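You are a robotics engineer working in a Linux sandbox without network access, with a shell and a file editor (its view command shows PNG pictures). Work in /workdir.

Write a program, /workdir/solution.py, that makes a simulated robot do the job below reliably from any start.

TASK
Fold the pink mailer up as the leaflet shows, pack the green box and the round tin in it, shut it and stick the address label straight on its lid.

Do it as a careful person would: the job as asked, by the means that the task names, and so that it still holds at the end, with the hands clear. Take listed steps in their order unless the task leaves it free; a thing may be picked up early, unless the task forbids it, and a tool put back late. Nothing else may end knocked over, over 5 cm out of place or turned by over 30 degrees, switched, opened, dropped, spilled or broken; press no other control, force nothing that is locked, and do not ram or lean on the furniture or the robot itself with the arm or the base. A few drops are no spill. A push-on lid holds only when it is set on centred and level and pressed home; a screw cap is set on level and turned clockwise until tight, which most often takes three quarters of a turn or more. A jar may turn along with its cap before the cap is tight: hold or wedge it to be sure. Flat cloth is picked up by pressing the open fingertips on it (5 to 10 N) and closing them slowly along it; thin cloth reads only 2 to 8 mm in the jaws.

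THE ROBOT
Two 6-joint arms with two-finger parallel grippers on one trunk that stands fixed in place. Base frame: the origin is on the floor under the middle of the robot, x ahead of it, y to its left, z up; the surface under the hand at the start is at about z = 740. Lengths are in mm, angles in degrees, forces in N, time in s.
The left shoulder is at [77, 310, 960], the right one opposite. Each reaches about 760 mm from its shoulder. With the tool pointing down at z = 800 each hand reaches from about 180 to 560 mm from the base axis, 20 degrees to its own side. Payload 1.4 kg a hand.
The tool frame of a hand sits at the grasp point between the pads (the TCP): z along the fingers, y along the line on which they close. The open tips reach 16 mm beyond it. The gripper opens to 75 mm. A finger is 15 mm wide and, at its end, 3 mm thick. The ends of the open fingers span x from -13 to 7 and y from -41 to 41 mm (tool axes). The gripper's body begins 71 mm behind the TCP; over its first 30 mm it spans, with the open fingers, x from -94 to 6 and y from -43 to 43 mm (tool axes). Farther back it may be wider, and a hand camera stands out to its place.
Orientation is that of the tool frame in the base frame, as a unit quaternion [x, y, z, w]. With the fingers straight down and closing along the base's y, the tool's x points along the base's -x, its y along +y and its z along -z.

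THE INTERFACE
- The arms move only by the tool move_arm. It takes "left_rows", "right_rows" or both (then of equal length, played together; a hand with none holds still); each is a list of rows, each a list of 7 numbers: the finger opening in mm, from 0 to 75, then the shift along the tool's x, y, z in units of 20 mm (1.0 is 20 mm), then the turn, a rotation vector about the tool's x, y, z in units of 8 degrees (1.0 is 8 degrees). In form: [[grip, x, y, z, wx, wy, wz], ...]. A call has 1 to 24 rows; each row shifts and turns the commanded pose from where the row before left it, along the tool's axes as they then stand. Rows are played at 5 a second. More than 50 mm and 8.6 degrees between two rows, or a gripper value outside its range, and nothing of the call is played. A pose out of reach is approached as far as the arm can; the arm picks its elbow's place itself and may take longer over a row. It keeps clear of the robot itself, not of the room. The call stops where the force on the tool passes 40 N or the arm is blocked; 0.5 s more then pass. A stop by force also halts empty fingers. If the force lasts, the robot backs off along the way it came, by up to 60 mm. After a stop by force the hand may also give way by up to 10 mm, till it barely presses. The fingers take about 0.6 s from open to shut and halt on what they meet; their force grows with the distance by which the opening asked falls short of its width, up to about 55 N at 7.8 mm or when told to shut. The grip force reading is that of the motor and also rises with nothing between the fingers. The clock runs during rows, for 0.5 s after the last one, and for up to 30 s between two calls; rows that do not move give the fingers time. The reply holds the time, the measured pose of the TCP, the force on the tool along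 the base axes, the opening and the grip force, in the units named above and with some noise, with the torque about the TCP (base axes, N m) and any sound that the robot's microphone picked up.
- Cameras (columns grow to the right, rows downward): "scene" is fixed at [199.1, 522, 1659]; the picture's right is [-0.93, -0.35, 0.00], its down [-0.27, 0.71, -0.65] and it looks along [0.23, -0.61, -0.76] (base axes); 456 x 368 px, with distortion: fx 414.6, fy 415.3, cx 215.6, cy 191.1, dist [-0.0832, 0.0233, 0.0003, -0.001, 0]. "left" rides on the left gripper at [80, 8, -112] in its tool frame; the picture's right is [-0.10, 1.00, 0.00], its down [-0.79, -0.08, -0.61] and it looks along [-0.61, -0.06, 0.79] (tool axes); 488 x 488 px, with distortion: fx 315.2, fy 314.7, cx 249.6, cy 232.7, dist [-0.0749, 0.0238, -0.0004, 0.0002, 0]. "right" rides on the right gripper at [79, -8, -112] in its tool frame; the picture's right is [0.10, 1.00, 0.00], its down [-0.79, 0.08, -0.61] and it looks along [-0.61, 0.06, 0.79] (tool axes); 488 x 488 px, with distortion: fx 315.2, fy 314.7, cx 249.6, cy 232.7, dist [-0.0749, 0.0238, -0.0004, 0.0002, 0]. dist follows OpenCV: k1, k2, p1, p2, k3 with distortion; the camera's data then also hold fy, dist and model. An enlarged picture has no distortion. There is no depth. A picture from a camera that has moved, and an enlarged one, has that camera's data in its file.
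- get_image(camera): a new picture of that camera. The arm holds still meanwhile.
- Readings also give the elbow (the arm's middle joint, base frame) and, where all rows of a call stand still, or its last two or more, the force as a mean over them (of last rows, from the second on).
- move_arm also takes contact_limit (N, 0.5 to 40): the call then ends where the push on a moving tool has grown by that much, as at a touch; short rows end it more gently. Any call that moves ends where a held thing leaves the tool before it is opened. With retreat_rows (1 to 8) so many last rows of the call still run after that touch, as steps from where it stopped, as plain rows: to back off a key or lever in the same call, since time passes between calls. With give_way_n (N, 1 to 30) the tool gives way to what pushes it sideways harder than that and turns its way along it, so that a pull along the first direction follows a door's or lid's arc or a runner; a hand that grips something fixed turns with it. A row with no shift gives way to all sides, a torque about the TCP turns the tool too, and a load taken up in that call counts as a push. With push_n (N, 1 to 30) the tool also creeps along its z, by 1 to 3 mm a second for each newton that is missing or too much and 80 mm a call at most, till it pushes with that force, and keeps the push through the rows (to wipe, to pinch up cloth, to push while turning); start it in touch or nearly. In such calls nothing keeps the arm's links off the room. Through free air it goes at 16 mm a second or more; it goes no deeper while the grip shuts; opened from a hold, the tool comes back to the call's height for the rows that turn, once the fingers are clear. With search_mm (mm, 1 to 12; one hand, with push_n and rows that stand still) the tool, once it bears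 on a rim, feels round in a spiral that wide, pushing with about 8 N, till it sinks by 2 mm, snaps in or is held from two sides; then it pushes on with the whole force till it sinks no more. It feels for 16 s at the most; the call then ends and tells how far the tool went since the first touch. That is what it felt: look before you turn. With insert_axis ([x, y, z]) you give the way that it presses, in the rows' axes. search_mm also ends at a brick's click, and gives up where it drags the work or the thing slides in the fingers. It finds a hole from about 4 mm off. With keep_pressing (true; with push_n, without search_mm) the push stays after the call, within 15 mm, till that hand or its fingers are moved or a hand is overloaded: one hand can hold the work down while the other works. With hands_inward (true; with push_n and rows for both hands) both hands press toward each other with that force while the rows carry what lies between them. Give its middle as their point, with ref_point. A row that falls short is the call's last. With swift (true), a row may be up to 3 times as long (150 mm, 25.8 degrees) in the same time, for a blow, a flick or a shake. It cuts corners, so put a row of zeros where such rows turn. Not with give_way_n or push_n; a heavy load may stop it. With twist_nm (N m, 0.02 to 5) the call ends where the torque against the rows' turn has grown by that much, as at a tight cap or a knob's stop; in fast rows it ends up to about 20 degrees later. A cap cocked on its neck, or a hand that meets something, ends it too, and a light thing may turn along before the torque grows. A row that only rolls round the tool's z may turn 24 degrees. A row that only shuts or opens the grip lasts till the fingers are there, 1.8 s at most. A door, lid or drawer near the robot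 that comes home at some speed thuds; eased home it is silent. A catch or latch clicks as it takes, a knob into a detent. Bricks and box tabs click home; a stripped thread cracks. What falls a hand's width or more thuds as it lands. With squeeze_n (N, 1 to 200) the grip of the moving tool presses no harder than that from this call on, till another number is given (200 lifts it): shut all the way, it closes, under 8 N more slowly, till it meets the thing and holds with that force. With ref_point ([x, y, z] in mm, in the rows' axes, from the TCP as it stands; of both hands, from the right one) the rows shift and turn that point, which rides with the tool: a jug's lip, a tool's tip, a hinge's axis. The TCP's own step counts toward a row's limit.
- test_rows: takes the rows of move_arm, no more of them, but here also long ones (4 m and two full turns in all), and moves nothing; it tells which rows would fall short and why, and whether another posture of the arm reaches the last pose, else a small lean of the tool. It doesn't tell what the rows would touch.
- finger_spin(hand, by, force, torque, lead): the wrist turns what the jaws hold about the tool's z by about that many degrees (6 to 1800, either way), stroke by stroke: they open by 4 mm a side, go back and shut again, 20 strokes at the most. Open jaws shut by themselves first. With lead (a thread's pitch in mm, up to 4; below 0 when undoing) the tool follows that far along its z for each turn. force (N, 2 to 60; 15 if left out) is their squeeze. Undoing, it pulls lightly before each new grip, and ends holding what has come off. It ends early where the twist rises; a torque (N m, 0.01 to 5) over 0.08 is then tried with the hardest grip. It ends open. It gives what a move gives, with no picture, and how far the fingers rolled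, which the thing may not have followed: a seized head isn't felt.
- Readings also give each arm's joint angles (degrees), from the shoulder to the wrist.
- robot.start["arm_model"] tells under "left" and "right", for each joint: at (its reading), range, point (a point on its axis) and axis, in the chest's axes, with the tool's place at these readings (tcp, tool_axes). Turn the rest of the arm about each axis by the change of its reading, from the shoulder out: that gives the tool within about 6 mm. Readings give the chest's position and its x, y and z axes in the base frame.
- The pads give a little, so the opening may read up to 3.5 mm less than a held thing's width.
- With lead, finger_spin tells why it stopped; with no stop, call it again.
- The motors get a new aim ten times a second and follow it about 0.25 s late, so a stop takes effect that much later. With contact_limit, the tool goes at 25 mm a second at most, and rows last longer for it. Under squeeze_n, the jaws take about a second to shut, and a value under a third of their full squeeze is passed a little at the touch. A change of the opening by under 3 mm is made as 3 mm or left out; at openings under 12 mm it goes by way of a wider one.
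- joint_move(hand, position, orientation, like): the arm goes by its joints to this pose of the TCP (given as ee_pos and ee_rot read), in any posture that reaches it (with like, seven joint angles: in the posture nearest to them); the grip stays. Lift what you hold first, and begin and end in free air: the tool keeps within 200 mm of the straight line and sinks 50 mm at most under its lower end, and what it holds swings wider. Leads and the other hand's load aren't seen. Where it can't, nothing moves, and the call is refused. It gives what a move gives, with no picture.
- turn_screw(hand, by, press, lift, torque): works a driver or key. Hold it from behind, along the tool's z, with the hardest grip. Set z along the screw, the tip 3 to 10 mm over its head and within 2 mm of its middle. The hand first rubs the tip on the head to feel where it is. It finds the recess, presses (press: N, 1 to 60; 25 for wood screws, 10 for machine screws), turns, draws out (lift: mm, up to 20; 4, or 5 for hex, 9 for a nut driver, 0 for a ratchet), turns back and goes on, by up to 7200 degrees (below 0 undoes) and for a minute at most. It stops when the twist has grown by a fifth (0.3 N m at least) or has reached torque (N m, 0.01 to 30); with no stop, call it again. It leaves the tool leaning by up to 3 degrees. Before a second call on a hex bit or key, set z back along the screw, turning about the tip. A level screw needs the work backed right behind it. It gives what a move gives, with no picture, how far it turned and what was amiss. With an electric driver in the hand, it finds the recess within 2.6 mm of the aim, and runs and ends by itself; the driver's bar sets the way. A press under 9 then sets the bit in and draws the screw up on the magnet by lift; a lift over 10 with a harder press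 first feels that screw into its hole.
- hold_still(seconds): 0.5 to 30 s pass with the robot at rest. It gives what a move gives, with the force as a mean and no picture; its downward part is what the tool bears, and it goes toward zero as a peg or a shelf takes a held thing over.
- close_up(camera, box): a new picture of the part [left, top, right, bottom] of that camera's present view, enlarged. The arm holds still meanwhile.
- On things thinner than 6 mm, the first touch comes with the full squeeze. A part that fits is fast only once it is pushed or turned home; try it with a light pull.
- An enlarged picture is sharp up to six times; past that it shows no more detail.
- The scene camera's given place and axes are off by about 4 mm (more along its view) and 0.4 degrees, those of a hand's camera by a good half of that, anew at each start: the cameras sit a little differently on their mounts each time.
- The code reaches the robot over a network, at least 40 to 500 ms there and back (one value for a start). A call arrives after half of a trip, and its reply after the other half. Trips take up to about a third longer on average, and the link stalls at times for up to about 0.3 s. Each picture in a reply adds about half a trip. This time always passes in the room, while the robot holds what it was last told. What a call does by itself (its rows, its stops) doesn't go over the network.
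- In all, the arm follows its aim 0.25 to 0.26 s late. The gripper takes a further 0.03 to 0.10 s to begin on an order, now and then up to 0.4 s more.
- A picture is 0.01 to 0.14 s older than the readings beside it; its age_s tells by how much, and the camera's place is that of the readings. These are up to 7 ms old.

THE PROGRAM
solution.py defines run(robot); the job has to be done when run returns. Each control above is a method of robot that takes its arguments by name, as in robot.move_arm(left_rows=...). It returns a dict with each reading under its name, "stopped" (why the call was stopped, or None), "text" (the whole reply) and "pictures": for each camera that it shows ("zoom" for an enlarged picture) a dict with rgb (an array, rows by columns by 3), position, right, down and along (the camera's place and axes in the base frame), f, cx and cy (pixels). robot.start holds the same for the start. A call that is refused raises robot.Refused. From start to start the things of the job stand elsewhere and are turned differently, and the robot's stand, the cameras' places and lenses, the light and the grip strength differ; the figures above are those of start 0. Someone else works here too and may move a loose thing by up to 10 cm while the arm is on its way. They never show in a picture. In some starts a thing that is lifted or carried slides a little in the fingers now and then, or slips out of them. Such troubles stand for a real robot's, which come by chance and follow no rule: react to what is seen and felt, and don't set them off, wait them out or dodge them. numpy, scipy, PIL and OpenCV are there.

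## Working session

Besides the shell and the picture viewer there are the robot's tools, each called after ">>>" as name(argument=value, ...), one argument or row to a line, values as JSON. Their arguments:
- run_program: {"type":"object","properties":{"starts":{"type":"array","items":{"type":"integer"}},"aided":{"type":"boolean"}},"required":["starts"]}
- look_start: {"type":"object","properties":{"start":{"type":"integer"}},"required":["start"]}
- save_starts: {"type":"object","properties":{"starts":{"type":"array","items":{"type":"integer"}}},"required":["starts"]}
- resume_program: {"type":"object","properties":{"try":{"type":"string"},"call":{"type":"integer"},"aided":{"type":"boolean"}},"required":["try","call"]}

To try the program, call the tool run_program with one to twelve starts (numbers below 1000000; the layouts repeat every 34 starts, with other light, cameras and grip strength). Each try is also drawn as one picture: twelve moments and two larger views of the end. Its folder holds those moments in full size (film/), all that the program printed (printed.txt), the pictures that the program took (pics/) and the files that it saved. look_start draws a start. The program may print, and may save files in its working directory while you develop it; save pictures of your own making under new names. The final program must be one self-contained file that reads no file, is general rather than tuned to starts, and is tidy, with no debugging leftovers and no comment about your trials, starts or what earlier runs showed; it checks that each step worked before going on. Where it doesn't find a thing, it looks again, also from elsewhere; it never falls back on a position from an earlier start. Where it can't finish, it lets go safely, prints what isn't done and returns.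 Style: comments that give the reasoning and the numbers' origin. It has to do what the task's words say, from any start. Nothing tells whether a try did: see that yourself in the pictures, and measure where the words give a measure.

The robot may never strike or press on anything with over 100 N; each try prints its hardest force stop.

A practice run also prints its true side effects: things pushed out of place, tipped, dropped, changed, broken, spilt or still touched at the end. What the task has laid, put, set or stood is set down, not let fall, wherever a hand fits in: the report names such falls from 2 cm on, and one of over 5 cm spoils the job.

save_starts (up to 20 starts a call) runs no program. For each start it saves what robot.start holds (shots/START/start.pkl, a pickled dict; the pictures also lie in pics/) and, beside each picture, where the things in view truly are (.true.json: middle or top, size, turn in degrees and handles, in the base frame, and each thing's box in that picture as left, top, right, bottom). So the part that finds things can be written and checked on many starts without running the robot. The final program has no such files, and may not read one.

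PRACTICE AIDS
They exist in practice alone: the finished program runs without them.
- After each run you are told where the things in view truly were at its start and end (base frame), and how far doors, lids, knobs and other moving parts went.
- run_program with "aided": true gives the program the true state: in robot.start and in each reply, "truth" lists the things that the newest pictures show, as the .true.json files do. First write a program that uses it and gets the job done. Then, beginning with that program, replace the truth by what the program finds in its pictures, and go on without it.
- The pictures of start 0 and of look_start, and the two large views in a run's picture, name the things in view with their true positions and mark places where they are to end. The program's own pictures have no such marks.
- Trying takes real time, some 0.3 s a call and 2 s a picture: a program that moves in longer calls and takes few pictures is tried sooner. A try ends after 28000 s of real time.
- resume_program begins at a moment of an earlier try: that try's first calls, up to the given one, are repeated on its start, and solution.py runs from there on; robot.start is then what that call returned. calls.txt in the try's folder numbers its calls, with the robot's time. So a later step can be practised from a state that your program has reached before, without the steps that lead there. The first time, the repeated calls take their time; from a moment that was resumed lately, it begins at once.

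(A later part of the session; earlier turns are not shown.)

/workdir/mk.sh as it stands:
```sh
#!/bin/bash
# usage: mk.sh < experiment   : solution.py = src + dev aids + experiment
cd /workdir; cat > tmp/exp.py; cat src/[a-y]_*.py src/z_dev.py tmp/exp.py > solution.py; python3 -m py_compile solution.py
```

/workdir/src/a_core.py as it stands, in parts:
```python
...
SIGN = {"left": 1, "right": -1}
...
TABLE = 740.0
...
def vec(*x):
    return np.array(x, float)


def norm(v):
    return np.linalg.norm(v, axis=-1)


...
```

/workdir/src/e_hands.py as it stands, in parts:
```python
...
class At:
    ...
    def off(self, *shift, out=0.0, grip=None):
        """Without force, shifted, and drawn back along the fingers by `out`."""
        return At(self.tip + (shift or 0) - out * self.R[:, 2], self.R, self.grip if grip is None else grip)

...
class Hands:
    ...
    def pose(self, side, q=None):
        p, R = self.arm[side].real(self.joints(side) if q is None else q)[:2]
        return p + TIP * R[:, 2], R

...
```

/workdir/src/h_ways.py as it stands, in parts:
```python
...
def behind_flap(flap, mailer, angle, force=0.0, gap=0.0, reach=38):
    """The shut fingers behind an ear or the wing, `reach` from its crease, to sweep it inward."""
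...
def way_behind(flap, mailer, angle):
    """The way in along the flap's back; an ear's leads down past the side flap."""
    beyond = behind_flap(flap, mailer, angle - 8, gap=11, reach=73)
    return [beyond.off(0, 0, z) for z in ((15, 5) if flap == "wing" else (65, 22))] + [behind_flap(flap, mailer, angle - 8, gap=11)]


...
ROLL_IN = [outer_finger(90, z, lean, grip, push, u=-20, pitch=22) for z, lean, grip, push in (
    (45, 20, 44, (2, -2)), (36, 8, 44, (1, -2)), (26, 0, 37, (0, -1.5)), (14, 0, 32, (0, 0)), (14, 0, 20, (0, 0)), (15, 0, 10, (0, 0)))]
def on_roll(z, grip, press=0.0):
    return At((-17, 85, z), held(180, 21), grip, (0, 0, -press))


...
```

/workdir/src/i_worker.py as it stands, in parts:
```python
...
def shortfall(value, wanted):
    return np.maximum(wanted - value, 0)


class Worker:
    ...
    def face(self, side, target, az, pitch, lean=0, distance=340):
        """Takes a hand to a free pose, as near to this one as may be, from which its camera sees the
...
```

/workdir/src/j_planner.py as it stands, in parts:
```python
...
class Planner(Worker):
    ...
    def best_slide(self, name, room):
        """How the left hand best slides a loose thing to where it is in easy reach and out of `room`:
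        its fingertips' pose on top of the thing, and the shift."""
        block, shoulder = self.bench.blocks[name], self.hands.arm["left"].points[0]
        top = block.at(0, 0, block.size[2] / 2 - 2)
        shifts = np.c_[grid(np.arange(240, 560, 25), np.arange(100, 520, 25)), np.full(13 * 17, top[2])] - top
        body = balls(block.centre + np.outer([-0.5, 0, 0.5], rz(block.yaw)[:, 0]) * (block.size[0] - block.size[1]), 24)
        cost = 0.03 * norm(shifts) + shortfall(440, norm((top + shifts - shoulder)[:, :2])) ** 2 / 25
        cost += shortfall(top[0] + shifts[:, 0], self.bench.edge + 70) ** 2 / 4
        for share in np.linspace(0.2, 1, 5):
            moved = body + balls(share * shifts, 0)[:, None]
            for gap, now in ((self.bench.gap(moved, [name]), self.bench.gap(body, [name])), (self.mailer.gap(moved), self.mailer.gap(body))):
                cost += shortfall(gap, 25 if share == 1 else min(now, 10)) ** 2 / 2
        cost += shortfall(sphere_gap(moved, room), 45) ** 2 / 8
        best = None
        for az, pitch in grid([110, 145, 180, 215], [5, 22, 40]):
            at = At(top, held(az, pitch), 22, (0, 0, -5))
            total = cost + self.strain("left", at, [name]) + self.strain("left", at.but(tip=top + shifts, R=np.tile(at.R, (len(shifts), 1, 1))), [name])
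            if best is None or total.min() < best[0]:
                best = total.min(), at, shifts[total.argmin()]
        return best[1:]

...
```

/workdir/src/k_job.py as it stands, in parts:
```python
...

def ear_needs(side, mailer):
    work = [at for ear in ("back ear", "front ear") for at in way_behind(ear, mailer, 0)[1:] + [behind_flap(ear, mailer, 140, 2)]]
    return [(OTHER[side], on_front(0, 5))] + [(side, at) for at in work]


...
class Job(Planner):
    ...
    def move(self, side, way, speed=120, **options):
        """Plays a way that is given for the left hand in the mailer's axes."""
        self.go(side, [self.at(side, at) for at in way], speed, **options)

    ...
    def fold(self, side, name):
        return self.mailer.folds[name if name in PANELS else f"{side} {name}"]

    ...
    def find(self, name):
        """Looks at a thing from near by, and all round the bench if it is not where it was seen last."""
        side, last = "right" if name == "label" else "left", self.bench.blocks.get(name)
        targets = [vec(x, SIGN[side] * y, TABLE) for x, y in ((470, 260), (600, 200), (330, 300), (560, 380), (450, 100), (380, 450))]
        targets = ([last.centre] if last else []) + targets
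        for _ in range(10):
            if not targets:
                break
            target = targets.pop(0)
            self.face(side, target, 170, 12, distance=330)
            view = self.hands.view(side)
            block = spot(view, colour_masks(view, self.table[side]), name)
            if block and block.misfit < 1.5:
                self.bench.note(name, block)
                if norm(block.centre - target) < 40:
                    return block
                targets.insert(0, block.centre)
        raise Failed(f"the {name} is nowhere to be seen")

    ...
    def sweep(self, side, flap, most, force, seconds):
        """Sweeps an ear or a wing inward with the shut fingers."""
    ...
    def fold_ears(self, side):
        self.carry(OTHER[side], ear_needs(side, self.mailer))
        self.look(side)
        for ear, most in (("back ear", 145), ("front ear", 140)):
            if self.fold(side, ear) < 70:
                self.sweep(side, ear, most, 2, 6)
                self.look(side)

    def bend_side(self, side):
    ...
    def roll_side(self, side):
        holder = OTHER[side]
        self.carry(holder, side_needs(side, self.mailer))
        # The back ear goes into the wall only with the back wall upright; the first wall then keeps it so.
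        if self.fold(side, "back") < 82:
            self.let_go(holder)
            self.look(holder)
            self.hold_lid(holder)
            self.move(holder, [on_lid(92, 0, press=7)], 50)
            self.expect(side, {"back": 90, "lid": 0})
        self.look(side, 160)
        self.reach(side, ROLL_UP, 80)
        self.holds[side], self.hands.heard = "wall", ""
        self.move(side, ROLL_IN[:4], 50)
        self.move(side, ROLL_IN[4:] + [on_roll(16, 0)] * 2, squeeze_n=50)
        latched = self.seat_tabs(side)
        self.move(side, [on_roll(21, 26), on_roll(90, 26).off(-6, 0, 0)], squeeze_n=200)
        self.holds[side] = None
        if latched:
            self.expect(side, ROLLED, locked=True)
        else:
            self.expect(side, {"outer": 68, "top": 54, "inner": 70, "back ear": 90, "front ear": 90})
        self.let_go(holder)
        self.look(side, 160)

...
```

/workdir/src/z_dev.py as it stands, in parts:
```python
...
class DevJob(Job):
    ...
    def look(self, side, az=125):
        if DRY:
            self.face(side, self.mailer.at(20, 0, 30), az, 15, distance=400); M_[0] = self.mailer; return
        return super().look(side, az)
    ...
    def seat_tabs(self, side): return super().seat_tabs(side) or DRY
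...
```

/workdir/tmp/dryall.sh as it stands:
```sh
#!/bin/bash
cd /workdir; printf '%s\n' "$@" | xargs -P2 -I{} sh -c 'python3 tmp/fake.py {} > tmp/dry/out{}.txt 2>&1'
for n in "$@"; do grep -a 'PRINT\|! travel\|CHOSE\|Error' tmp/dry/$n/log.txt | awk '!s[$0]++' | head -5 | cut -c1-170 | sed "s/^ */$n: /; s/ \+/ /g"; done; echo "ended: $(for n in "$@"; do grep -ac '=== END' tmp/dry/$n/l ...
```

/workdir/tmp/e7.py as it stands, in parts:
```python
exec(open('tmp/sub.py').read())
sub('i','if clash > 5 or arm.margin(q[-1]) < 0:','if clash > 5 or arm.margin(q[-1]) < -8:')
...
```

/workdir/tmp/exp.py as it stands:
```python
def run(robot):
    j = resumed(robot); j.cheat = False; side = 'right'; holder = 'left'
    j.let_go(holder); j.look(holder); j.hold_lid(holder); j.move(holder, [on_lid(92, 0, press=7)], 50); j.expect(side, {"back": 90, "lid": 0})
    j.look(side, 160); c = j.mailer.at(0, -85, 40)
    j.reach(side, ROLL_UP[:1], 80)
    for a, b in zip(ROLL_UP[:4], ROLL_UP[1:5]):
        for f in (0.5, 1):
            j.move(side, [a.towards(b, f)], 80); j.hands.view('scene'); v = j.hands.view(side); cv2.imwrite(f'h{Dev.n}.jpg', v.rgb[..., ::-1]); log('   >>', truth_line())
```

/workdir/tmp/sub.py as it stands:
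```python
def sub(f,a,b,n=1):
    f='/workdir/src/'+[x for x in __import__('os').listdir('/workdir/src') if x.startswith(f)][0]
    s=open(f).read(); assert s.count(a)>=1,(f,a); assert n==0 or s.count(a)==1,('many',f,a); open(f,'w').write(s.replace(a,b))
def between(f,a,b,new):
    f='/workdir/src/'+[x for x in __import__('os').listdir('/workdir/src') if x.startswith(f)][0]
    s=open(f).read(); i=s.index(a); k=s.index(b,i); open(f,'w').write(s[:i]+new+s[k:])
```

```bash
cd /workdir; cp -r src old/src_ctx11a; python3 - <<'E'
exec(open('tmp/sub.py').read())
sub('k','''def ear_needs(side, mailer):
    work = [at for ear in ("back ear", "front ear") for at in way_behind(ear, mailer, 0)[1:] + [behind_flap(ear, mailer, 140, 2)]]''',
'''EARS = {"back ear": 155, "front ear": 140}  # the front ears are bent somewhat already, by the front wall's overbending


def ear_needs(side, mailer):
    work = [at for ear, most in EARS.items() for at in way_behind(ear, mailer, 0)[1:] + [behind_flap(ear, mailer, most, 2)]]''')
sub('k','''        for ear, most in (("back ear", 145), ("front ear", 140)):
            if self.fold(side, ear) < 70:
                self.sweep(side, ear, most, 2, 6)
                self.look(side)
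''','''        for ear, most in EARS.items():
            # An ear that stands out by over 10 degrees would jam the side wall.
            for more in (0, 8):
                if self.fold(side, ear) < 80:
                    self.sweep(side, ear, most + more, 2, 6)
                    self.look(side)
''')
sub('k','''        self.move(side, ROLL_IN[4:] + [on_roll(16, 0)] * 2, squeeze_n=50)
        latched = self.seat_tabs(side)
        self.move(side, [on_roll(21, 26), on_roll(90, 26).off(-6, 0, 0)], squeeze_n=200)
''','''        # A hand that stays well above its way has caught on something, and squeezing would only crumple the wall.
        latched, leaving = False, [ROLL_IN[1], ROLL_IN[0].off(0, 0, 50)]
        if self.hands.pose(side)[0][2] < self.hands.goal[side].tip[2] + 10:
            self.move(side, ROLL_IN[4:] + [on_roll(16, 0)] * 2, squeeze_n=50)
            latched, leaving = self.seat_tabs(side), [on_roll(21, 26), on_roll(90, 26).off(-6, 0, 0)]
        self.move(side, leaving, squeeze_n=200)
''')
sub('j','''        cost = 0.03 * norm(shifts) + shortfall(440, norm((top + shifts - shoulder)[:, :2])) ** 2 / 25
''','''        out = norm((top + shifts - shoulder)[:, :2])  # the hand's camera sees the table from 240 mm out
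        cost = 0.03 * norm(shifts) + (out - out.clip(240, 440)) ** 2 / 25
''')
sub('k','''        targets = [vec(x, SIGN[side] * y, TABLE) for x, y in ((470, 260), (600, 200), (330, 300), (560, 380), (450, 100), (380, 450))]
        targets = ([last.centre] if last else []) + targets
        for _ in range(10):
            if not targets:
                break
            target = targets.pop(0)
            self.face(side, target, 170, 12, distance=330)
''','''        targets = [(vec(x, SIGN[side] * y, TABLE), 170) for x, y in ((470, 260), (600, 200), (330, 300), (560, 380), (450, 100), (380, 450))]
        targets = ([(last.centre, 170), (last.centre, 100)] if last else []) + targets
        for _ in range(12):
            if not targets:
                break
            target, az = targets.pop(0)
            self.face(side, target, az, 12, distance=330)
''')
sub('k','''                targets.insert(0, block.centre)
''','''                targets.insert(0, (block.centre, az))
''')
E
echo "def run(robot): dev_run(robot, tries=3)" | ./mk.sh; time tmp/dryall.sh 2 9 15 27 33 31 2>&1 | tail -30
```

```text
2: CHOSE 10 right [368. 53.5 -7. ] cost 79 4r:field13 7r:J7 13r:body1 rim 57
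9: CHOSE 0 right [402. 13.5 -34. ] cost 33 3r:body9 rim 9
15: CHOSE 0 left [386. 107. 37.] cost 125 3l:J5,body1 rim 5
15: CHOSE 10 right [368. 53.5 -7. ] cost 98 4r:field13 6r:labe14,feed15 7r:J7 13r:body1 rim 43
27: CHOSE 0 left [422. 104.5 12. ] cost 76 3l:J2 rim 10
27: CHOSE 10 right [388. 25.5 -9. ] cost 24 6r:labe14,feed14 rim 38
33: CHOSE 0 right [372. 45.5 0. ] cost 23 6r:body9 rim 13
33: CHOSE 10 right [372. 49.5 -7. ] cost 65 4r:field13 7r:J7 13r:body3 rim 45
ended: 6 of 6
real	1m31.222s
user	2m9.883s
sys	0m0.979s
```

>>> run_program(
  starts=[274,281,282,287,291,299,302,305,277,303],
  aided=true,
)

```text
start 274: the program ran to its end; ended at 472 s after 287 calls; force stops 0; side effects: none; picture: runs/105_start274/film.png
truly, at the start (base frame, mm): pink mailer middle [346.0, 55.0, 741.0], turned -87.0 degrees; green box middle [425.0, 330.0, 749.0], turned 131.0 degrees; pink mailer inside top [350.0, 55.0, 743.0], turned -87.0 degrees; round tin middle [609.0, 404.0, 748.0], turned -163.0 degrees; address label middle [477.0, -170.0, 815.0], turned -73.0 degrees; pink mailer right front ear middle [270.0, -57.0, 741.0], turned to -0.0 degrees (shut 90.0, open 0.0); pink mailer right outer wall middle [352.0, -63.0, 741.0], turned to -0.0 degrees (shut 90.0, open 0.0); pink mailer right wall top middle [353.0, -95.0, 741.0], turned to 0.0 degrees (shut 90.0, open 0.0); pink mailer front wall middle [264.0, 51.0, 741.0], turned to 0.0 degrees (shut 90.0, open 0.0); pink mailer right inner wall middle [355.0, -127.0, 741.0], turned to 0.0 degrees (shut 90.0, open 0.0); pink mailer left inner wall middle [338.0, 236.0, 741.0], turned to 0.0 degrees (shut 90.0, open 0.0); pink mailer left wall top middle [339.0, 205.0, 741.0],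 turned to 0.0 degrees (shut 90.0, open 0.0); pink mailer left outer wall middle [341.0, 172.0, 741.0], turned to -0.0 degrees (shut 90.0, open 0.0); pink mailer left front ear middle [260.0, 160.0, 741.0], turned to -0.0 degrees (shut 90.0, open 0.0); pink mailer right back ear middle [433.0, -50.0, 741.0], turned to 0.0 degrees (shut 90.0, open 0.0); pink mailer left back ear middle [423.0, 167.0, 741.0], turned to 0.0 degrees (shut 90.0, open 0.0)
truly, at the end (base frame, mm): pink mailer middle [360.0, 101.0, 741.0], turned -89.0 degrees; green box middle [428.0, 332.0, 749.0], turned 133.0 degrees; pink mailer inside top [364.0, 101.0, 743.0], turned -89.0 degrees; round tin middle [609.0, 404.0, 748.0], turned -163.0 degrees; address label middle [477.0, -170.0, 815.0], turned -73.0 degrees; pink mailer right lid wing middle [424.0, 4.0, 852.0], turned to -0.1 degrees (shut 90.0, open 0.0); pink mailer right wall top middle [362.0, 16.0, 800.0], turned to 80.8 degrees (shut 90.0, open 0.0); pink mailer right outer wall middle [362.0, 13.0, 771.0], turned to 89.6 degrees (shut 90.0, open 0.0); pink mailer right inner wall middle [362.0, 20.0, 772.0], turned to 98.4 degrees (shut 90.0, open 0.0); label feeder middle [518.0, -157.0, 777.0], turned -73.0 degrees; pink mailer left lid wing middle [414.0, 199.0, 853.0], turned to 17.1 degrees (shut 90.0, open 0.0); pink mailer left inner wall middle [358.0, 258.0, 801.0], turned to 1.3 degrees (shut 90.0, open 0.0); pink mailer tuck flap middle [430.0, 102.0, 929.0], turned to 0.9 degrees (shut 90.0, open 0.0); pink mailer lid middle [422.0, 102.0, 852.0], turned to -4.7 degrees (shut 90.0, open 0.0); pink mailer front wall middle [306.0, 100.0, 770.0], turned to 89.1 degrees (shut 90.0, open 0.0); pink mailer left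 wall top middle [358.0, 242.0, 773.0], turned to 28.5 degrees (shut 90.0, open 0.0)
truly, parts that move: pink mailer right front ear turns from 90 (shut) to 0 (open) degrees: -0 at the start, -13.4 to 151.3 on the way, 89.5 at the end; pink mailer right outer wall turns from 90 (shut) to 0 (open) degrees: -0 at the start, -0 to 90.5 on the way, 89.6 at the end; pink mailer right wall top turns from 90 (shut) to 0 (open) degrees: 0 at the start, 0 to 94.1 on the way, 80.8 at the end; pink mailer front wall turns from 90 (shut) to 0 (open) degrees: 0 at the start, 0 to 141.3 on the way, 89.1 at the end; pink mailer right inner wall turns from 90 (shut) to 0 (open) degrees: 0 at the start, -2.2 to 111.2 on the way, 98.4 at the end; pink mailer left inner wall turns from 90 (shut) to 0 (open) degrees: 0 at the start, -1.5 to 2.9 on the way, 1.3 at the end; pink mailer left wall top turns from 90 (shut) to 0 (open) degrees: 0 at the start, -0.4 to 28.6 on the way, 28.5 at the end; pink mailer left outer wall turns from 90 (shut) to 0 (open) degrees: -0 at the start, -4.4 to 66.3 on the way, 29.8 at the end
bending the left flap: the side flap is not in the jaws
bending the left flap: the side flap is not in the jaws
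FAILED bending the left flap

start 281: the program ran to its end; ended at 646 s after 313 calls; force stops 0; side effects: none; picture: runs/105_start281/film.png
truly, at the start (base frame, mm): pink mailer middle [269.0, 58.0, 741.0], turned -79.0 degrees; green box middle [513.0, 304.0, 749.0], turned -47.0 degrees; pink mailer inside top [273.0, 58.0, 743.0], turned -79.0 degrees; round tin middle [415.0, 272.0, 748.0], turned 115.0 degrees; address label middle [431.0, -188.0, 815.0], turned -107.0 degrees; pink mailer right outer wall middle [292.0, -58.0, 741.0], turned to -0.0 degrees (shut 90.0, open 0.0); pink mailer left back ear middle [328.0, 180.0, 741.0], turned to 0.0 degrees (shut 90.0, open 0.0); pink mailer right wall top middle [298.0, -89.0, 741.0], turned to 0.0 degrees (shut 90.0, open 0.0); pink mailer right front ear middle [210.0, -65.0, 741.0], turned to -0.0 degrees (shut 90.0, open 0.0); pink mailer left wall top middle [240.0, 205.0, 741.0], turned to 0.0 degrees (shut 90.0, open 0.0); pink mailer right inner wall middle [304.0, -120.0, 741.0], turned to 0.0 degrees (shut 90.0, open 0.0); pink mailer left inner wall middle [234.0, 236.0, 741.0], turned to 0.0 degrees (shut 90.0, open 0.0); pink mailer left outer wall middle [246.0, 173.0, 741.0], turned to -0.0 degrees (shut 90.0, open 0.0); pink mailer left lid wing middle [412.0, 186.0, 741.0], turned to 0.0 degrees (shut 90.0, open 0.0); pink mailer right back ear middle [370.0, -33.0, 741.0], turned to 0.0 degrees (shut 90.0, open 0.0); pink mailer front wall middle [188.0, 42.0, 741.0], turned to 0.0 degrees (shut 90.0, open 0.0)
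truly, at the end (base frame, mm): pink mailer middle [312.0, 212.0, 741.0], turned -73.0 degrees; green box middle [513.0, 304.0, 749.0], turned -47.0 degrees; pink mailer inside top [315.0, 213.0, 743.0], turned -73.0 degrees; round tin middle [470.0, 459.0, 749.0], turned 112.0 degrees; address label middle [431.0, -188.0, 815.0], turned -107.0 degrees; pink mailer left lid wing middle [351.0, 326.0, 850.0], turned to 0.8 degrees (shut 90.0, open 0.0); pink mailer tuck flap middle [380.0, 232.0, 927.0], turned to -1.3 degrees (shut 90.0, open 0.0); pink mailer lid middle [379.0, 232.0, 849.0], turned to 17.0 degrees (shut 90.0, open 0.0); pink mailer right inner wall middle [339.0, 120.0, 803.0], turned to 48.8 degrees (shut 90.0, open 0.0); pink mailer left back ear middle [326.0, 300.0, 775.0], turned to 100.5 degrees (shut 90.0, open 0.0); pink mailer right front ear middle [304.0, 121.0, 771.0], turned to 90.5 degrees (shut 90.0, open 0.0); pink mailer right lid wing middle [400.0, 137.0, 850.0], turned to 22.1 degrees (shut 90.0, open 0.0); pink mailer front wall middle [257.0, 195.0, 770.0], turned to 83.9 degrees (shut 90.0, open 0.0); pink mailer right wall top middle [347.0, 94.0, 790.0], turned to 59.3 degrees (shut 90.0, open 0.0); pink mailer left front ear middle [255.0, 283.0, 771.0], turned to 90.1 degrees (shut 90.0, open 0.0); pink mailer right outer wall middle [342.0, 110.0, 764.0], turned to 51.2 degrees (shut 90.0, open 0.0)
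truly, parts that move: pink mailer right outer wall turns from 90 (shut) to 0 (open) degrees: -0 at the start, -0.5 to 91.3 on the way, 51.2 at the end; pink mailer left back ear turns from 90 (shut) to 0 (open) degrees: 0 at the start, -9.1 to 170.3 on the way, 100.5 at the end; pink mailer right wall top turns from 90 (shut) to 0 (open) degrees: 0 at the start, -0.1 to 108 on the way, 59.3 at the end; pink mailer right front ear turns from 90 (shut) to 0 (open) degrees: -0 at the start, -13.9 to 153.6 on the way, 90.5 at the end; pink mailer left wall top turns from 90 (shut) to 0 (open) degrees: 0 at the start, -0.5 to 2.4 on the way, 0.5 at the end; pink mailer right inner wall turns from 90 (shut) to 0 (open) degrees: 0 at the start, -3.7 to 93.6 on the way, 48.8 at the end; pink mailer left inner wall turns from 90 (shut) to 0 (open) degrees: 0 at the start, 0 to 2 on the way, 0.5 at the end; pink mailer left outer wall turns from 90 (shut) to 0 (open) degrees: -0 at the start, -1.7 to 8.6 on the way, 0.6 at the end
FAILED rolling the right wall

start 282: the program ran to its end; ended at 282 s after 169 calls; force stops 0; side effects: none; picture: runs/105_start282/film.png
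truly, at the start (base frame, mm): pink mailer middle [318.0, -14.0, 741.0], turned -61.0 degrees; green box middle [331.0, 224.0, 749.0], turned 104.0 degrees; pink mailer inside top [322.0, -12.0, 743.0], turned -61.0 degrees; round tin middle [469.0, 269.0, 748.0], turned 65.0 degrees; address label middle [389.0, -299.0, 815.0], turned -103.0 degrees; pink mailer left back ear middle [338.0, 120.0, 741.0], turned to 0.0 degrees (shut 90.0, open 0.0); pink mailer left lid wing middle [416.0, 151.0, 741.0], turned to 0.0 degrees (shut 90.0, open 0.0); pink mailer front wall middle [246.0, -54.0, 741.0], turned to 0.0 degrees (shut 90.0, open 0.0); pink mailer left inner wall middle [231.0, 145.0, 741.0], turned to 0.0 degrees (shut 90.0, open 0.0); pink mailer left wall top middle [247.0, 117.0, 741.0], turned to 0.0 degrees (shut 90.0, open 0.0); pink mailer left outer wall middle [262.0, 89.0, 741.0], turned to -0.0 degrees (shut 90.0, open 0.0); pink mailer right front ear middle [299.0, -149.0, 741.0], turned to -0.0 degrees (shut 90.0, open 0.0); earth block middle [430.0, 358.0, 760.0], turned -90.0 degrees; pink mailer right outer wall middle [375.0, -118.0, 741.0], turned to -0.0 degrees (shut 90.0, open 0.0); pink mailer left front ear middle [195.0, 42.0, 741.0], turned to -0.0 degrees (shut 90.0, open 0.0); pink mailer back wall middle [391.0, 25.0, 741.0], turned to -0.0 degrees (shut 90.0, open 0.0)
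truly, at the end (base frame, mm): pink mailer middle [405.0, -31.0, 741.0], turned -50.0 degrees; green box middle [280.0, 240.0, 749.0], turned 107.0 degrees; pink mailer inside top [408.0, -29.0, 743.0], turned -50.0 degrees; address label middle [389.0, -299.0, 815.0], turned -103.0 degrees; label feeder middle [431.0, -308.0, 777.0], turned -103.0 degrees; pink mailer left lid wing middle [416.0, 106.0, 844.0], turned to 6.0 degrees (shut 90.0, open 0.0); pink mailer right front ear middle [429.0, -153.0, 769.0], turned to -8.9 degrees (shut 90.0, open 0.0); pink mailer tuck flap middle [504.0, 52.0, 914.0], turned to 1.3 degrees (shut 90.0, open 0.0); pink mailer right inner wall middle [522.0, -170.0, 742.0], turned to 0.3 degrees (shut 90.0, open 0.0); pink mailer right wall top middle [501.0, -146.0, 742.0], turned to -0.3 degrees (shut 90.0, open 0.0); pink mailer right outer wall middle [480.0, -121.0, 742.0], turned to 0.1 degrees (shut 90.0, open 0.0); pink mailer lid middle [480.0, 32.0, 843.0], turned to 0.2 degrees (shut 90.0, open 0.0); pink mailer left back ear middle [385.0, 94.0, 767.0], turned to -1.5 degrees (shut 90.0, open 0.0); pink mailer right lid wing middle [544.0, -43.0, 843.0], turned to 0.2 degrees (shut 90.0, open 0.0); pink mailer right back ear middle [525.0, -72.0, 767.0], turned to -1.1 degrees (shut 90.0, open 0.0); pink mailer left front ear middle [289.0, 13.0, 769.0], turned to -8.9 degrees (shut 90.0, open 0.0)
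truly, parts that move: pink mailer left back ear turns from 90 (shut) to 0 (open) degrees: 0 at the start, -8.5 to 0 on the way, -1.5 at the end; pink mailer left lid wing turns from 90 (shut) to 0 (open) degrees: 0 at the start, -0.5 to 16.4 on the way, 6 at the end; pink mailer front wall turns from 90 (shut) to 0 (open) degrees: 0 at the start, -0.1 to 144.3 on the way, 85.7 at the end; pink mailer left inner wall turns from 90 (shut) to 0 (open) degrees: 0 at the start, 0 to 0 on the way, -0 at the end; pink mailer left wall top turns from 90 (shut) to 0 (open) degrees: 0 at the start, 0 to 0 on the way, -0 at the end; pink mailer left outer wall turns from 90 (shut) to 0 (open) degrees: -0 at the start, -0.5 to 1.2 on the way, 0.1 at the end; pink mailer right front ear turns from 90 (shut) to 0 (open) degrees: -0 at the start, -21.9 to 6.9 on the way, -8.9 at the end; pink mailer right outer wall turns from 90 (shut) to 0 (open) degrees: -0 at the start, -2.4 to 7.5 on the way, 0.1 at the end
raising the front wall: stopped in row 11 (left hand): the arm was blocked (hand on something outside); the commanded pose is now the measured one
folding the left ears in: the right hand has no free way to [ 425. -144.  832.]
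folding the left ears in: the right hand has no free way to [ 424. -143.  833.]
folding the left ears in: the right hand has no free way to [ 425. -143.  833.]
FAILED folding the left ears in

start 287: the program ran to its end; ended at 707 s after 401 calls; force stops 3, the hardest at 42 N; side effects: none; picture: runs/105_start287/film.png
truly, at the start (base frame, mm): pink mailer middle [292.0, 85.0, 741.0], turned -99.0 degrees; green box middle [476.0, 333.0, 749.0], turned 50.0 degrees; pink mailer inside top [296.0, 84.0, 743.0], turned -99.0 degrees; round tin middle [327.0, 390.0, 748.0], turned 110.0 degrees; address label middle [400.0, -173.0, 815.0], turned -104.0 degrees; pink mailer right outer wall middle [274.0, -31.0, 741.0], turned to -0.0 degrees (shut 90.0, open 0.0); pink mailer right wall top middle [268.0, -63.0, 741.0], turned to 0.0 degrees (shut 90.0, open 0.0); pink mailer right front ear middle [194.0, -10.0, 741.0], turned to -0.0 degrees (shut 90.0, open 0.0); pink mailer right back ear middle [356.0, -36.0, 741.0], turned to 0.0 degrees (shut 90.0, open 0.0); pink mailer front wall middle [211.0, 98.0, 741.0], turned to 0.0 degrees (shut 90.0, open 0.0); pink mailer right inner wall middle [263.0, -95.0, 741.0], turned to 0.0 degrees (shut 90.0, open 0.0); pink mailer left inner wall middle [321.0, 264.0, 741.0], turned to 0.0 degrees (shut 90.0, open 0.0); pink mailer left wall top middle [316.0, 233.0, 741.0], turned to 0.0 degrees (shut 90.0, open 0.0); pink mailer back wall middle [374.0, 71.0, 741.0], turned to -0.0 degrees (shut 90.0, open 0.0); pink mailer left outer wall middle [311.0, 201.0, 741.0], turned to -0.0 degrees (shut 90.0, open 0.0); pink mailer left front ear middle [229.0, 205.0, 741.0], turned to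 -0.0 degrees (shut 90.0, open 0.0)
truly, at the end (base frame, mm): pink mailer middle [414.0, 54.0, 741.0], turned -108.0 degrees; green box middle [503.0, 272.0, 749.0], turned 58.0 degrees; pink mailer inside top [418.0, 53.0, 743.0], turned -108.0 degrees; round tin middle [468.0, 432.0, 748.0], turned 111.0 degrees; address label middle [400.0, -173.0, 815.0], turned -104.0 degrees; pink mailer right lid wing middle [441.0, -58.0, 852.0], turned to 0.0 degrees (shut 90.0, open 0.0); label feeder middle [441.0, -183.0, 777.0], turned -104.0 degrees; pink mailer left lid wing middle [476.0, 120.0, 854.0], turned to 78.1 degrees (shut 90.0, open 0.0); pink mailer tuck flap middle [475.0, 35.0, 929.0], turned to 1.0 degrees (shut 90.0, open 0.0); pink mailer left inner wall middle [458.0, 193.0, 815.0], turned to 1.2 degrees (shut 90.0, open 0.0); pink mailer right wall top middle [388.0, -27.0, 799.0], turned to 91.2 degrees (shut 90.0, open 0.0); pink mailer left wall top middle [453.0, 175.0, 789.0], turned to 3.9 degrees (shut 90.0, open 0.0); pink mailer right outer wall middle [387.0, -30.0, 771.0], turned to 89.5 degrees (shut 90.0, open 0.0); pink mailer left front ear middle [410.0, 143.0, 770.0], turned to 95.0 degrees (shut 90.0, open 0.0); pink mailer right inner wall middle [389.0, -23.0, 771.0], turned to 88.0 degrees (shut 90.0, open 0.0); pink mailer lid middle [471.0, 36.0, 852.0], turned to -1.4 degrees (shut 90.0, open 0.0)
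truly, parts that move: pink mailer right outer wall turns from 90 (shut) to 0 (open) degrees: -0 at the start, -0 to 90.7 on the way, 89.5 at the end; pink mailer right wall top turns from 90 (shut) to 0 (open) degrees: 0 at the start, -0.2 to 92.2 on the way, 91.2 at the end; pink mailer right front ear turns from 90 (shut) to 0 (open) degrees: -0 at the start, -8.9 to 154.7 on the way, 89.5 at the end; pink mailer right back ear turns from 90 (shut) to 0 (open) degrees: 0 at the start, -0.9 to 163.1 on the way, 89.5 at the end; pink mailer front wall turns from 90 (shut) to 0 (open) degrees: 0 at the start, 0 to 139.1 on the way, 88.7 at the end; pink mailer right inner wall turns from 90 (shut) to 0 (open) degrees: 0 at the start, -1.8 to 111.4 on the way, 88 at the end; pink mailer left inner wall turns from 90 (shut) to 0 (open) degrees: 0 at the start, -9.5 to 4.7 on the way, 1.2 at the end; pink mailer left wall top turns from 90 (shut) to 0 (open) degrees: 0 at the start, -2 to 30.7 on the way, 3.9 at the end
rolling the left wall: stopped in row 9 (left hand): the force on the tool passed its limit at 42 N (the readings are from after the stop); the commanded pose is now the measured one
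rolling the left wall: stopped in row 9 (left hand): the force on the tool passed its limit at 40 N (the readings are from after the stop); the commanded pose is now the measured one
rolling the left wall: stopped in row 9 (left hand): the force on the tool passed its limit at 41 N (the readings are from after the stop); the commanded pose is now the measured one
FAILED rolling the left wall

start 291: the program ran to its end; ended at 518 s after 313 calls; force stops 0; side effects: none; picture: runs/105_start291/film.png
truly, at the start (base frame, mm): pink mailer middle [223.0, 42.0, 741.0], turned -68.0 degrees; green box middle [405.0, 283.0, 749.0], turned 177.0 degrees; pink mailer inside top [227.0, 43.0, 743.0], turned -68.0 degrees; round tin middle [439.0, 360.0, 748.0], turned 42.0 degrees; address label middle [433.0, -193.0, 815.0], turned -108.0 degrees; pink mailer right outer wall middle [267.0, -67.0, 741.0], turned to -0.0 degrees (shut 90.0, open 0.0); pink mailer right back ear middle [339.0, -29.0, 741.0], turned to 0.0 degrees (shut 90.0, open 0.0); pink mailer right wall top middle [279.0, -97.0, 741.0], turned to 0.0 degrees (shut 90.0, open 0.0); pink mailer back wall middle [301.0, 73.0, 741.0], turned to -0.0 degrees (shut 90.0, open 0.0); pink mailer right inner wall middle [290.0, -127.0, 741.0], turned to 0.0 degrees (shut 90.0, open 0.0); pink mailer right front ear middle [187.0, -89.0, 741.0], turned to -0.0 degrees (shut 90.0, open 0.0); pink mailer front wall middle [147.0, 12.0, 741.0], turned to 0.0 degrees (shut 90.0, open 0.0); pink mailer right lid wing middle [413.0, 11.0, 741.0], turned to 0.0 degrees (shut 90.0, open 0.0); pink mailer lid middle [376.0, 103.0, 741.0], turned to -0.0 degrees (shut 90.0, open 0.0);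 pink mailer left back ear middle [259.0, 173.0, 741.0], turned to 0.0 degrees (shut 90.0, open 0.0); pink mailer left outer wall middle [180.0, 151.0, 741.0], turned to -0.0 degrees (shut 90.0, open 0.0)
truly, at the end (base frame, mm): pink mailer middle [329.0, 195.0, 741.0], turned -77.0 degrees; green box middle [540.0, 322.0, 749.0], turned 177.0 degrees; pink mailer inside top [333.0, 196.0, 743.0], turned -77.0 degrees; round tin middle [439.0, 360.0, 748.0], turned 42.0 degrees; address label middle [433.0, -193.0, 815.0], turned -108.0 degrees; pink mailer left front ear middle [278.0, 267.0, 771.0], turned to 96.8 degrees (shut 90.0, open 0.0); pink mailer left lid wing middle [379.0, 307.0, 851.0], turned to 11.1 degrees (shut 90.0, open 0.0); pink mailer left back ear middle [345.0, 286.0, 774.0], turned to 89.9 degrees (shut 90.0, open 0.0); pink mailer left outer wall middle [302.0, 309.0, 742.0], turned to 0.2 degrees (shut 90.0, open 0.0); pink mailer left wall top middle [295.0, 341.0, 742.0], turned to -0.3 degrees (shut 90.0, open 0.0); pink mailer left inner wall middle [287.0, 372.0, 742.0], turned to 0.3 degrees (shut 90.0, open 0.0); pink mailer front wall middle [274.0, 182.0, 770.0], turned to 84.8 degrees (shut 90.0, open 0.0); pink mailer lid middle [405.0, 213.0, 849.0], turned to 0.4 degrees (shut 90.0, open 0.0); pink mailer back wall middle [388.0, 209.0, 770.0], turned to 77.4 degrees (shut 90.0, open 0.0); pink mailer tuck flap middle [420.0, 217.0, 925.0], turned to 1.2 degrees (shut 90.0, open 0.0); pink mailer right inner wall middle [352.0, 96.0, 812.0], turned to 35.2 degrees (shut 90.0, open 0.0)
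truly, parts that move: pink mailer right outer wall turns from 90 (shut) to 0 (open) degrees: -0 at the start, -0 to 90.5 on the way, 51.5 at the end; pink mailer right back ear turns from 90 (shut) to 0 (open) degrees: 0 at the start, -1.2 to 141.9 on the way, 82.7 at the end; pink mailer right wall top turns from 90 (shut) to 0 (open) degrees: 0 at the start, -2.5 to 95.5 on the way, 52 at the end; pink mailer back wall turns from 90 (shut) to 0 (open) degrees: -0 at the start, -0 to 89.1 on the way, 77.4 at the end; pink mailer right inner wall turns from 90 (shut) to 0 (open) degrees: 0 at the start, -6 to 73.8 on the way, 35.2 at the end; pink mailer right front ear turns from 90 (shut) to 0 (open) degrees: -0 at the start, -16 to 149.3 on the way, 87.7 at the end; pink mailer front wall turns from 90 (shut) to 0 (open) degrees: 0 at the start, 0 to 142.2 on the way, 84.8 at the end; pink mailer right lid wing turns from 90 (shut) to 0 (open) degrees: 0 at the start, 0 to 1 on the way, 0.9 at the end
folding the right ears in: the front wall is not in the jaws
FAILED rolling the right wall

start 299: the program ran to its end; ended at 556 s after 312 calls; force stops 1, the hardest at 41 N; side effects: none; picture: runs/105_start299/film.png
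truly, at the start (base frame, mm): pink mailer middle [245.0, 32.0, 741.0], turned -70.0 degrees; green box middle [495.0, 322.0, 749.0], turned -170.0 degrees; pink mailer inside top [248.0, 33.0, 743.0], turned -70.0 degrees; round tin middle [565.0, 203.0, 748.0], turned -26.0 degrees; address label middle [394.0, -195.0, 815.0], turned -90.0 degrees; pink mailer left lid wing middle [366.0, 181.0, 741.0], turned to 0.0 degrees (shut 90.0, open 0.0); pink mailer left back ear middle [284.0, 162.0, 741.0], turned to 0.0 degrees (shut 90.0, open 0.0); pink mailer right outer wall middle [285.0, -79.0, 741.0], turned to -0.0 degrees (shut 90.0, open 0.0); pink mailer right wall top middle [296.0, -109.0, 741.0], turned to 0.0 degrees (shut 90.0, open 0.0); pink mailer right front ear middle [206.0, -99.0, 741.0], turned to -0.0 degrees (shut 90.0, open 0.0); pink mailer right inner wall middle [307.0, -139.0, 741.0], turned to 0.0 degrees (shut 90.0, open 0.0); pink mailer left inner wall middle [182.0, 202.0, 741.0], turned to 0.0 degrees (shut 90.0, open 0.0); pink mailer left wall top middle [193.0, 172.0, 741.0], turned to 0.0 degrees (shut 90.0, open 0.0); pink mailer right back ear middle [359.0, -42.0, 741.0], turned to 0.0 degrees (shut 90.0, open 0.0); pink mailer left outer wall middle [204.0, 142.0, 741.0], turned to -0.0 degrees (shut 90.0, open 0.0); pink mailer front wall middle [167.0, 3.0, 741.0], turned to 0.0 degrees (shut 90.0, open 0.0)
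truly, at the end (base frame, mm): pink mailer middle [255.0, 115.0, 824.0], turned -130.0 degrees; green box middle [503.0, 321.0, 749.0], turned -168.0 degrees; pink mailer inside top [257.0, 111.0, 825.0], turned -130.0 degrees; round tin middle [565.0, 203.0, 748.0], turned -26.0 degrees; address label middle [394.0, -195.0, 815.0], turned -90.0 degrees; pink mailer left outer wall middle [264.0, 125.0, 932.0], turned to 51.6 degrees (shut 90.0, open 0.0); pink mailer tuck flap middle [188.0, -61.0, 886.0], turned to 0.7 degrees (shut 90.0, open 0.0); label feeder middle [437.0, -196.0, 777.0], turned -90.0 degrees; pink mailer left wall top middle [252.0, 111.0, 959.0], turned to 11.7 degrees (shut 90.0, open 0.0); pink mailer left front ear middle [234.0, 136.0, 913.0], turned to 90.2 degrees (shut 90.0, open 0.0); pink mailer left inner wall middle [238.0, 95.0, 982.0], turned to -0.5 degrees (shut 90.0, open 0.0); pink mailer lid middle [233.0, -3.0, 861.0], turned to -1.1 degrees (shut 90.0, open 0.0); pink mailer left lid wing middle [234.0, 30.0, 939.0], turned to 73.8 degrees (shut 90.0, open 0.0); pink mailer right lid wing middle [211.0, -28.0, 768.0], turned to 1.0 degrees (shut 90.0, open 0.0); pink mailer front wall middle [197.0, 128.0, 834.0], turned to 91.3 degrees (shut 90.0, open 0.0); pink mailer back wall middle [279.0, 58.0, 834.0], turned to 88.1 degrees (shut 90.0, open 0.0)
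truly, parts that move: pink mailer left lid wing turns from 90 (shut) to 0 (open) degrees: 0 at the start, 0 to 135.7 on the way, 73.8 at the end; pink mailer left back ear turns from 90 (shut) to 0 (open) degrees: 0 at the start, -1 to 161.6 on the way, 95.2 at the end; pink mailer right outer wall turns from 90 (shut) to 0 (open) degrees: -0 at the start, -6.7 to 90.5 on the way, 89.6 at the end; pink mailer right wall top turns from 90 (shut) to 0 (open) degrees: 0 at the start, -0.3 to 97.1 on the way, 82.5 at the end; pink mailer right front ear turns from 90 (shut) to 0 (open) degrees: -0 at the start, -16.8 to 154.1 on the way, 89.5 at the end; pink mailer right inner wall turns from 90 (shut) to 0 (open) degrees: 0 at the start, -5.5 to 105.3 on the way, 96.7 at the end; pink mailer left inner wall turns from 90 (shut) to 0 (open) degrees: 0 at the start, -9.7 to 2.7 on the way, -0.5 at the end; pink mailer left wall top turns from 90 (shut) to 0 (open) degrees: 0 at the start, -0.2 to 35.2 on the way, 11.7 at the end
rolling the left wall: stopped in row 9 (left hand): the force on the tool passed its limit at 41 N (the readings are from after the stop); the commanded pose is now the measured one
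FAILED the mailer cannot be made out

start 302: the program ran to its end; ended at 249 s after 158 calls; force stops 0; side effects: none; picture: runs/105_start302/film.png
truly, at the start (base frame, mm): pink mailer middle [350.0, -115.0, 741.0], turned -75.0 degrees; green box middle [278.0, 175.0, 749.0], turned -81.0 degrees; pink mailer inside top [354.0, -114.0, 743.0], turned -75.0 degrees; round tin middle [413.0, 131.0, 748.0], turned -110.0 degrees; address label middle [469.0, -290.0, 815.0], turned -118.0 degrees; pink mailer right front ear middle [299.0, -240.0, 741.0], turned to -0.0 degrees (shut 90.0, open 0.0); pink mailer right outer wall middle [380.0, -228.0, 741.0], turned to -0.0 degrees (shut 90.0, open 0.0); pink mailer right wall top middle [388.0, -260.0, 741.0], turned to 0.0 degrees (shut 90.0, open 0.0); pink mailer right inner wall middle [396.0, -290.0, 741.0], turned to 0.0 degrees (shut 90.0, open 0.0); pink mailer front wall middle [270.0, -136.0, 741.0], turned to 0.0 degrees (shut 90.0, open 0.0); pink mailer right back ear middle [457.0, -199.0, 741.0], turned to 0.0 degrees (shut 90.0, open 0.0); pink mailer left inner wall middle [305.0, 61.0, 741.0], turned to 0.0 degrees (shut 90.0, open 0.0); pink mailer left wall top middle [313.0, 30.0, 741.0], turned to 0.0 degrees (shut 90.0, open 0.0); pink mailer left outer wall middle [321.0, -1.0, 741.0], turned to -0.0 degrees (shut 90.0, open 0.0); label feeder middle [507.0, -310.0, 777.0], turned -118.0 degrees; pink mailer back wall middle [431.0, -94.0, 741.0], turned to -0.0 degrees (shut 90.0, open 0.0)
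truly, at the end (base frame, mm): pink mailer middle [437.0, 0.0, 742.0], turned -76.0 degrees; green box middle [278.0, 202.0, 749.0], turned -63.0 degrees; pink mailer inside top [440.0, 1.0, 743.0], turned -76.0 degrees; round tin middle [473.0, 172.0, 749.0], turned -164.0 degrees; address label middle [469.0, -290.0, 815.0], turned -118.0 degrees; label feeder middle [507.0, -310.0, 777.0], turned -118.0 degrees; pink mailer left lid wing middle [487.0, 113.0, 850.0], turned to 6.9 degrees (shut 90.0, open 0.0); pink mailer right inner wall middle [480.0, -176.0, 742.0], turned to 0.6 degrees (shut 90.0, open 0.0); pink mailer tuck flap middle [530.0, 23.0, 925.0], turned to -1.0 degrees (shut 90.0, open 0.0); pink mailer right wall top middle [472.0, -146.0, 742.0], turned to -0.6 degrees (shut 90.0, open 0.0); pink mailer right front ear middle [383.0, -125.0, 743.0], turned to 1.3 degrees (shut 90.0, open 0.0); pink mailer right lid wing middle [536.0, -77.0, 850.0], turned to 0.3 degrees (shut 90.0, open 0.0); pink mailer right outer wall middle [464.0, -114.0, 742.0], turned to -0.0 degrees (shut 90.0, open 0.0); pink mailer lid middle [513.0, 19.0, 849.0], turned to 0.0 degrees (shut 90.0, open 0.0); pink mailer right back ear middle [521.0, -91.0, 768.0], turned to -1.0 degrees (shut 90.0, open 0.0); pink mailer left back ear middle [470.0, 120.0, 768.0], turned to -1.0 degrees (shut 90.0, open 0.0)
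truly, parts that move: pink mailer right front ear turns from 90 (shut) to 0 (open) degrees: -0 at the start, -0 to 2.3 on the way, 1.3 at the end; pink mailer right outer wall turns from 90 (shut) to 0 (open) degrees: -0 at the start, -6.3 to 7.1 on the way, -0 at the end; pink mailer right wall top turns from 90 (shut) to 0 (open) degrees: 0 at the start, -0.6 to 2.6 on the way, -0.6 at the end; pink mailer right inner wall turns from 90 (shut) to 0 (open) degrees: 0 at the start, 0 to 4 on the way, 0.6 at the end; pink mailer front wall turns from 90 (shut) to 0 (open) degrees: 0 at the start, 0 to 1.2 on the way, 1.2 at the end; pink mailer right back ear turns from 90 (shut) to 0 (open) degrees: 0 at the start, -8.6 to 14.3 on the way, -1 at the end; pink mailer left inner wall turns from 90 (shut) to 0 (open) degrees: 0 at the start, 0 to 0 on the way, 0 at the end; pink mailer left wall top turns from 90 (shut) to 0 (open) degrees: 0 at the start, 0 to 0 on the way, 0 at the end
raising the front wall: the tin is nowhere to be seen
raising the front wall: the tin is nowhere to be seen
raising the front wall: the tin is nowhere to be seen
FAILED raising the front wall

start 305: the program ran to its end; ended at 278 s after 180 calls; force stops 0; side effects: none; picture: runs/105_start305/film.png
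truly, at the start (base frame, mm): pink mailer middle [314.0, 83.0, 741.0], turned -76.0 degrees; green box middle [545.0, 356.0, 749.0], turned 40.0 degrees; pink mailer inside top [318.0, 83.0, 743.0], turned -76.0 degrees; round tin middle [432.0, 307.0, 748.0], turned 48.0 degrees; address label middle [468.0, -134.0, 815.0], turned -117.0 degrees; pink mailer right front ear middle [261.0, -43.0, 741.0], turned to -0.0 degrees (shut 90.0, open 0.0); pink mailer left wall top middle [278.0, 228.0, 741.0], turned to 0.0 degrees (shut 90.0, open 0.0); pink mailer left inner wall middle [271.0, 259.0, 741.0], turned to 0.0 degrees (shut 90.0, open 0.0); pink mailer left outer wall middle [286.0, 197.0, 741.0], turned to -0.0 degrees (shut 90.0, open 0.0); pink mailer left back ear middle [367.0, 208.0, 741.0], turned to 0.0 degrees (shut 90.0, open 0.0); pink mailer right outer wall middle [343.0, -32.0, 741.0], turned to -0.0 degrees (shut 90.0, open 0.0); pink mailer right wall top middle [350.0, -63.0, 741.0], turned to 0.0 degrees (shut 90.0, open 0.0); pink mailer front wall middle [234.0, 63.0, 741.0], turned to 0.0 degrees (shut 90.0, open 0.0); pink mailer right inner wall middle [358.0, -94.0, 741.0], turned to 0.0 degrees (shut 90.0, open 0.0); pink mailer left front ear middle [209.0, 168.0, 741.0], turned to -0.0 degrees (shut 90.0, open 0.0); pink mailer left lid wing middle [451.0, 217.0, 741.0], turned to 0.0 degrees (shut 90.0, open 0.0)
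truly, at the end (base frame, mm): pink mailer middle [424.0, 67.0, 741.0], turned -111.0 degrees; green box middle [545.0, 356.0, 749.0], turned 40.0 degrees; pink mailer inside top [427.0, 65.0, 743.0], turned -111.0 degrees; round tin middle [432.0, 307.0, 748.0], turned 48.0 degrees; address label middle [468.0, -134.0, 815.0], turned -117.0 degrees; pink mailer right inner wall middle [358.0, -103.0, 743.0], turned to -0.1 degrees (shut 90.0, open 0.0); pink mailer right lid wing middle [468.0, -56.0, 848.0], turned to 6.0 degrees (shut 90.0, open 0.0); pink mailer right wall top middle [369.0, -73.0, 742.0], turned to -0.1 degrees (shut 90.0, open 0.0); pink mailer right outer wall middle [381.0, -43.0, 742.0], turned to 0.7 degrees (shut 90.0, open 0.0); pink mailer right back ear middle [443.0, -57.0, 768.0], turned to -1.4 degrees (shut 90.0, open 0.0); pink mailer tuck flap middle [527.0, 26.0, 921.0], turned to 0.8 degrees (shut 90.0, open 0.0); pink mailer left lid wing middle [541.0, 126.0, 847.0], turned to 0.0 degrees (shut 90.0, open 0.0); pink mailer right front ear middle [309.0, -5.0, 746.0], turned to 0.4 degrees (shut 90.0, open 0.0); label feeder middle [507.0, -153.0, 777.0], turned -117.0 degrees; pink mailer left front ear middle [387.0, 197.0, 746.0], turned to 0.6 degrees (shut 90.0, open 0.0); pink mailer lid middle [505.0, 35.0, 847.0], turned to -0.2 degrees (shut 90.0, open 0.0)
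truly, parts that move: pink mailer right front ear turns from 90 (shut) to 0 (open) degrees: -0 at the start, -0 to 0.4 on the way, 0.4 at the end; pink mailer left wall top turns from 90 (shut) to 0 (open) degrees: 0 at the start, -0.5 to 1.9 on the way, 0 at the end; pink mailer left inner wall turns from 90 (shut) to 0 (open) degrees: 0 at the start, 0 to 3.1 on the way, 0.4 at the end; pink mailer left outer wall turns from 90 (shut) to 0 (open) degrees: -0 at the start, -5.3 to 8.4 on the way, 0.5 at the end; pink mailer left back ear turns from 90 (shut) to 0 (open) degrees: 0 at the start, -9.8 to 15.3 on the way, -1.1 at the end; pink mailer right outer wall turns from 90 (shut) to 0 (open) degrees: -0 at the start, -0.5 to 0.9 on the way, 0.7 at the end; pink mailer right wall top turns from 90 (shut) to 0 (open) degrees: 0 at the start, -0.1 to 0 on the way, -0.1 at the end; pink mailer front wall turns from 90 (shut) to 0 (open) degrees: 0 at the start, 0 to 8.9 on the way, 8.9 at the end
raising the front wall: stopped in row 11 (right hand): the arm was blocked (hand on something outside); the commanded pose is now the measured one
raising the front wall: stopped in row 11 (right hand): the arm was blocked (hand on something outside); the commanded pose is now the measured one
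raising the front wall: stopped in row 11 (right hand): the arm was blocked (hand on something outside); the commanded pose is now the measured one
FAILED raising the front wall

start 277: the program ran to its end; ended at 502 s after 278 calls; force stops 0; side effects: none; picture: runs/105_start277/film.png
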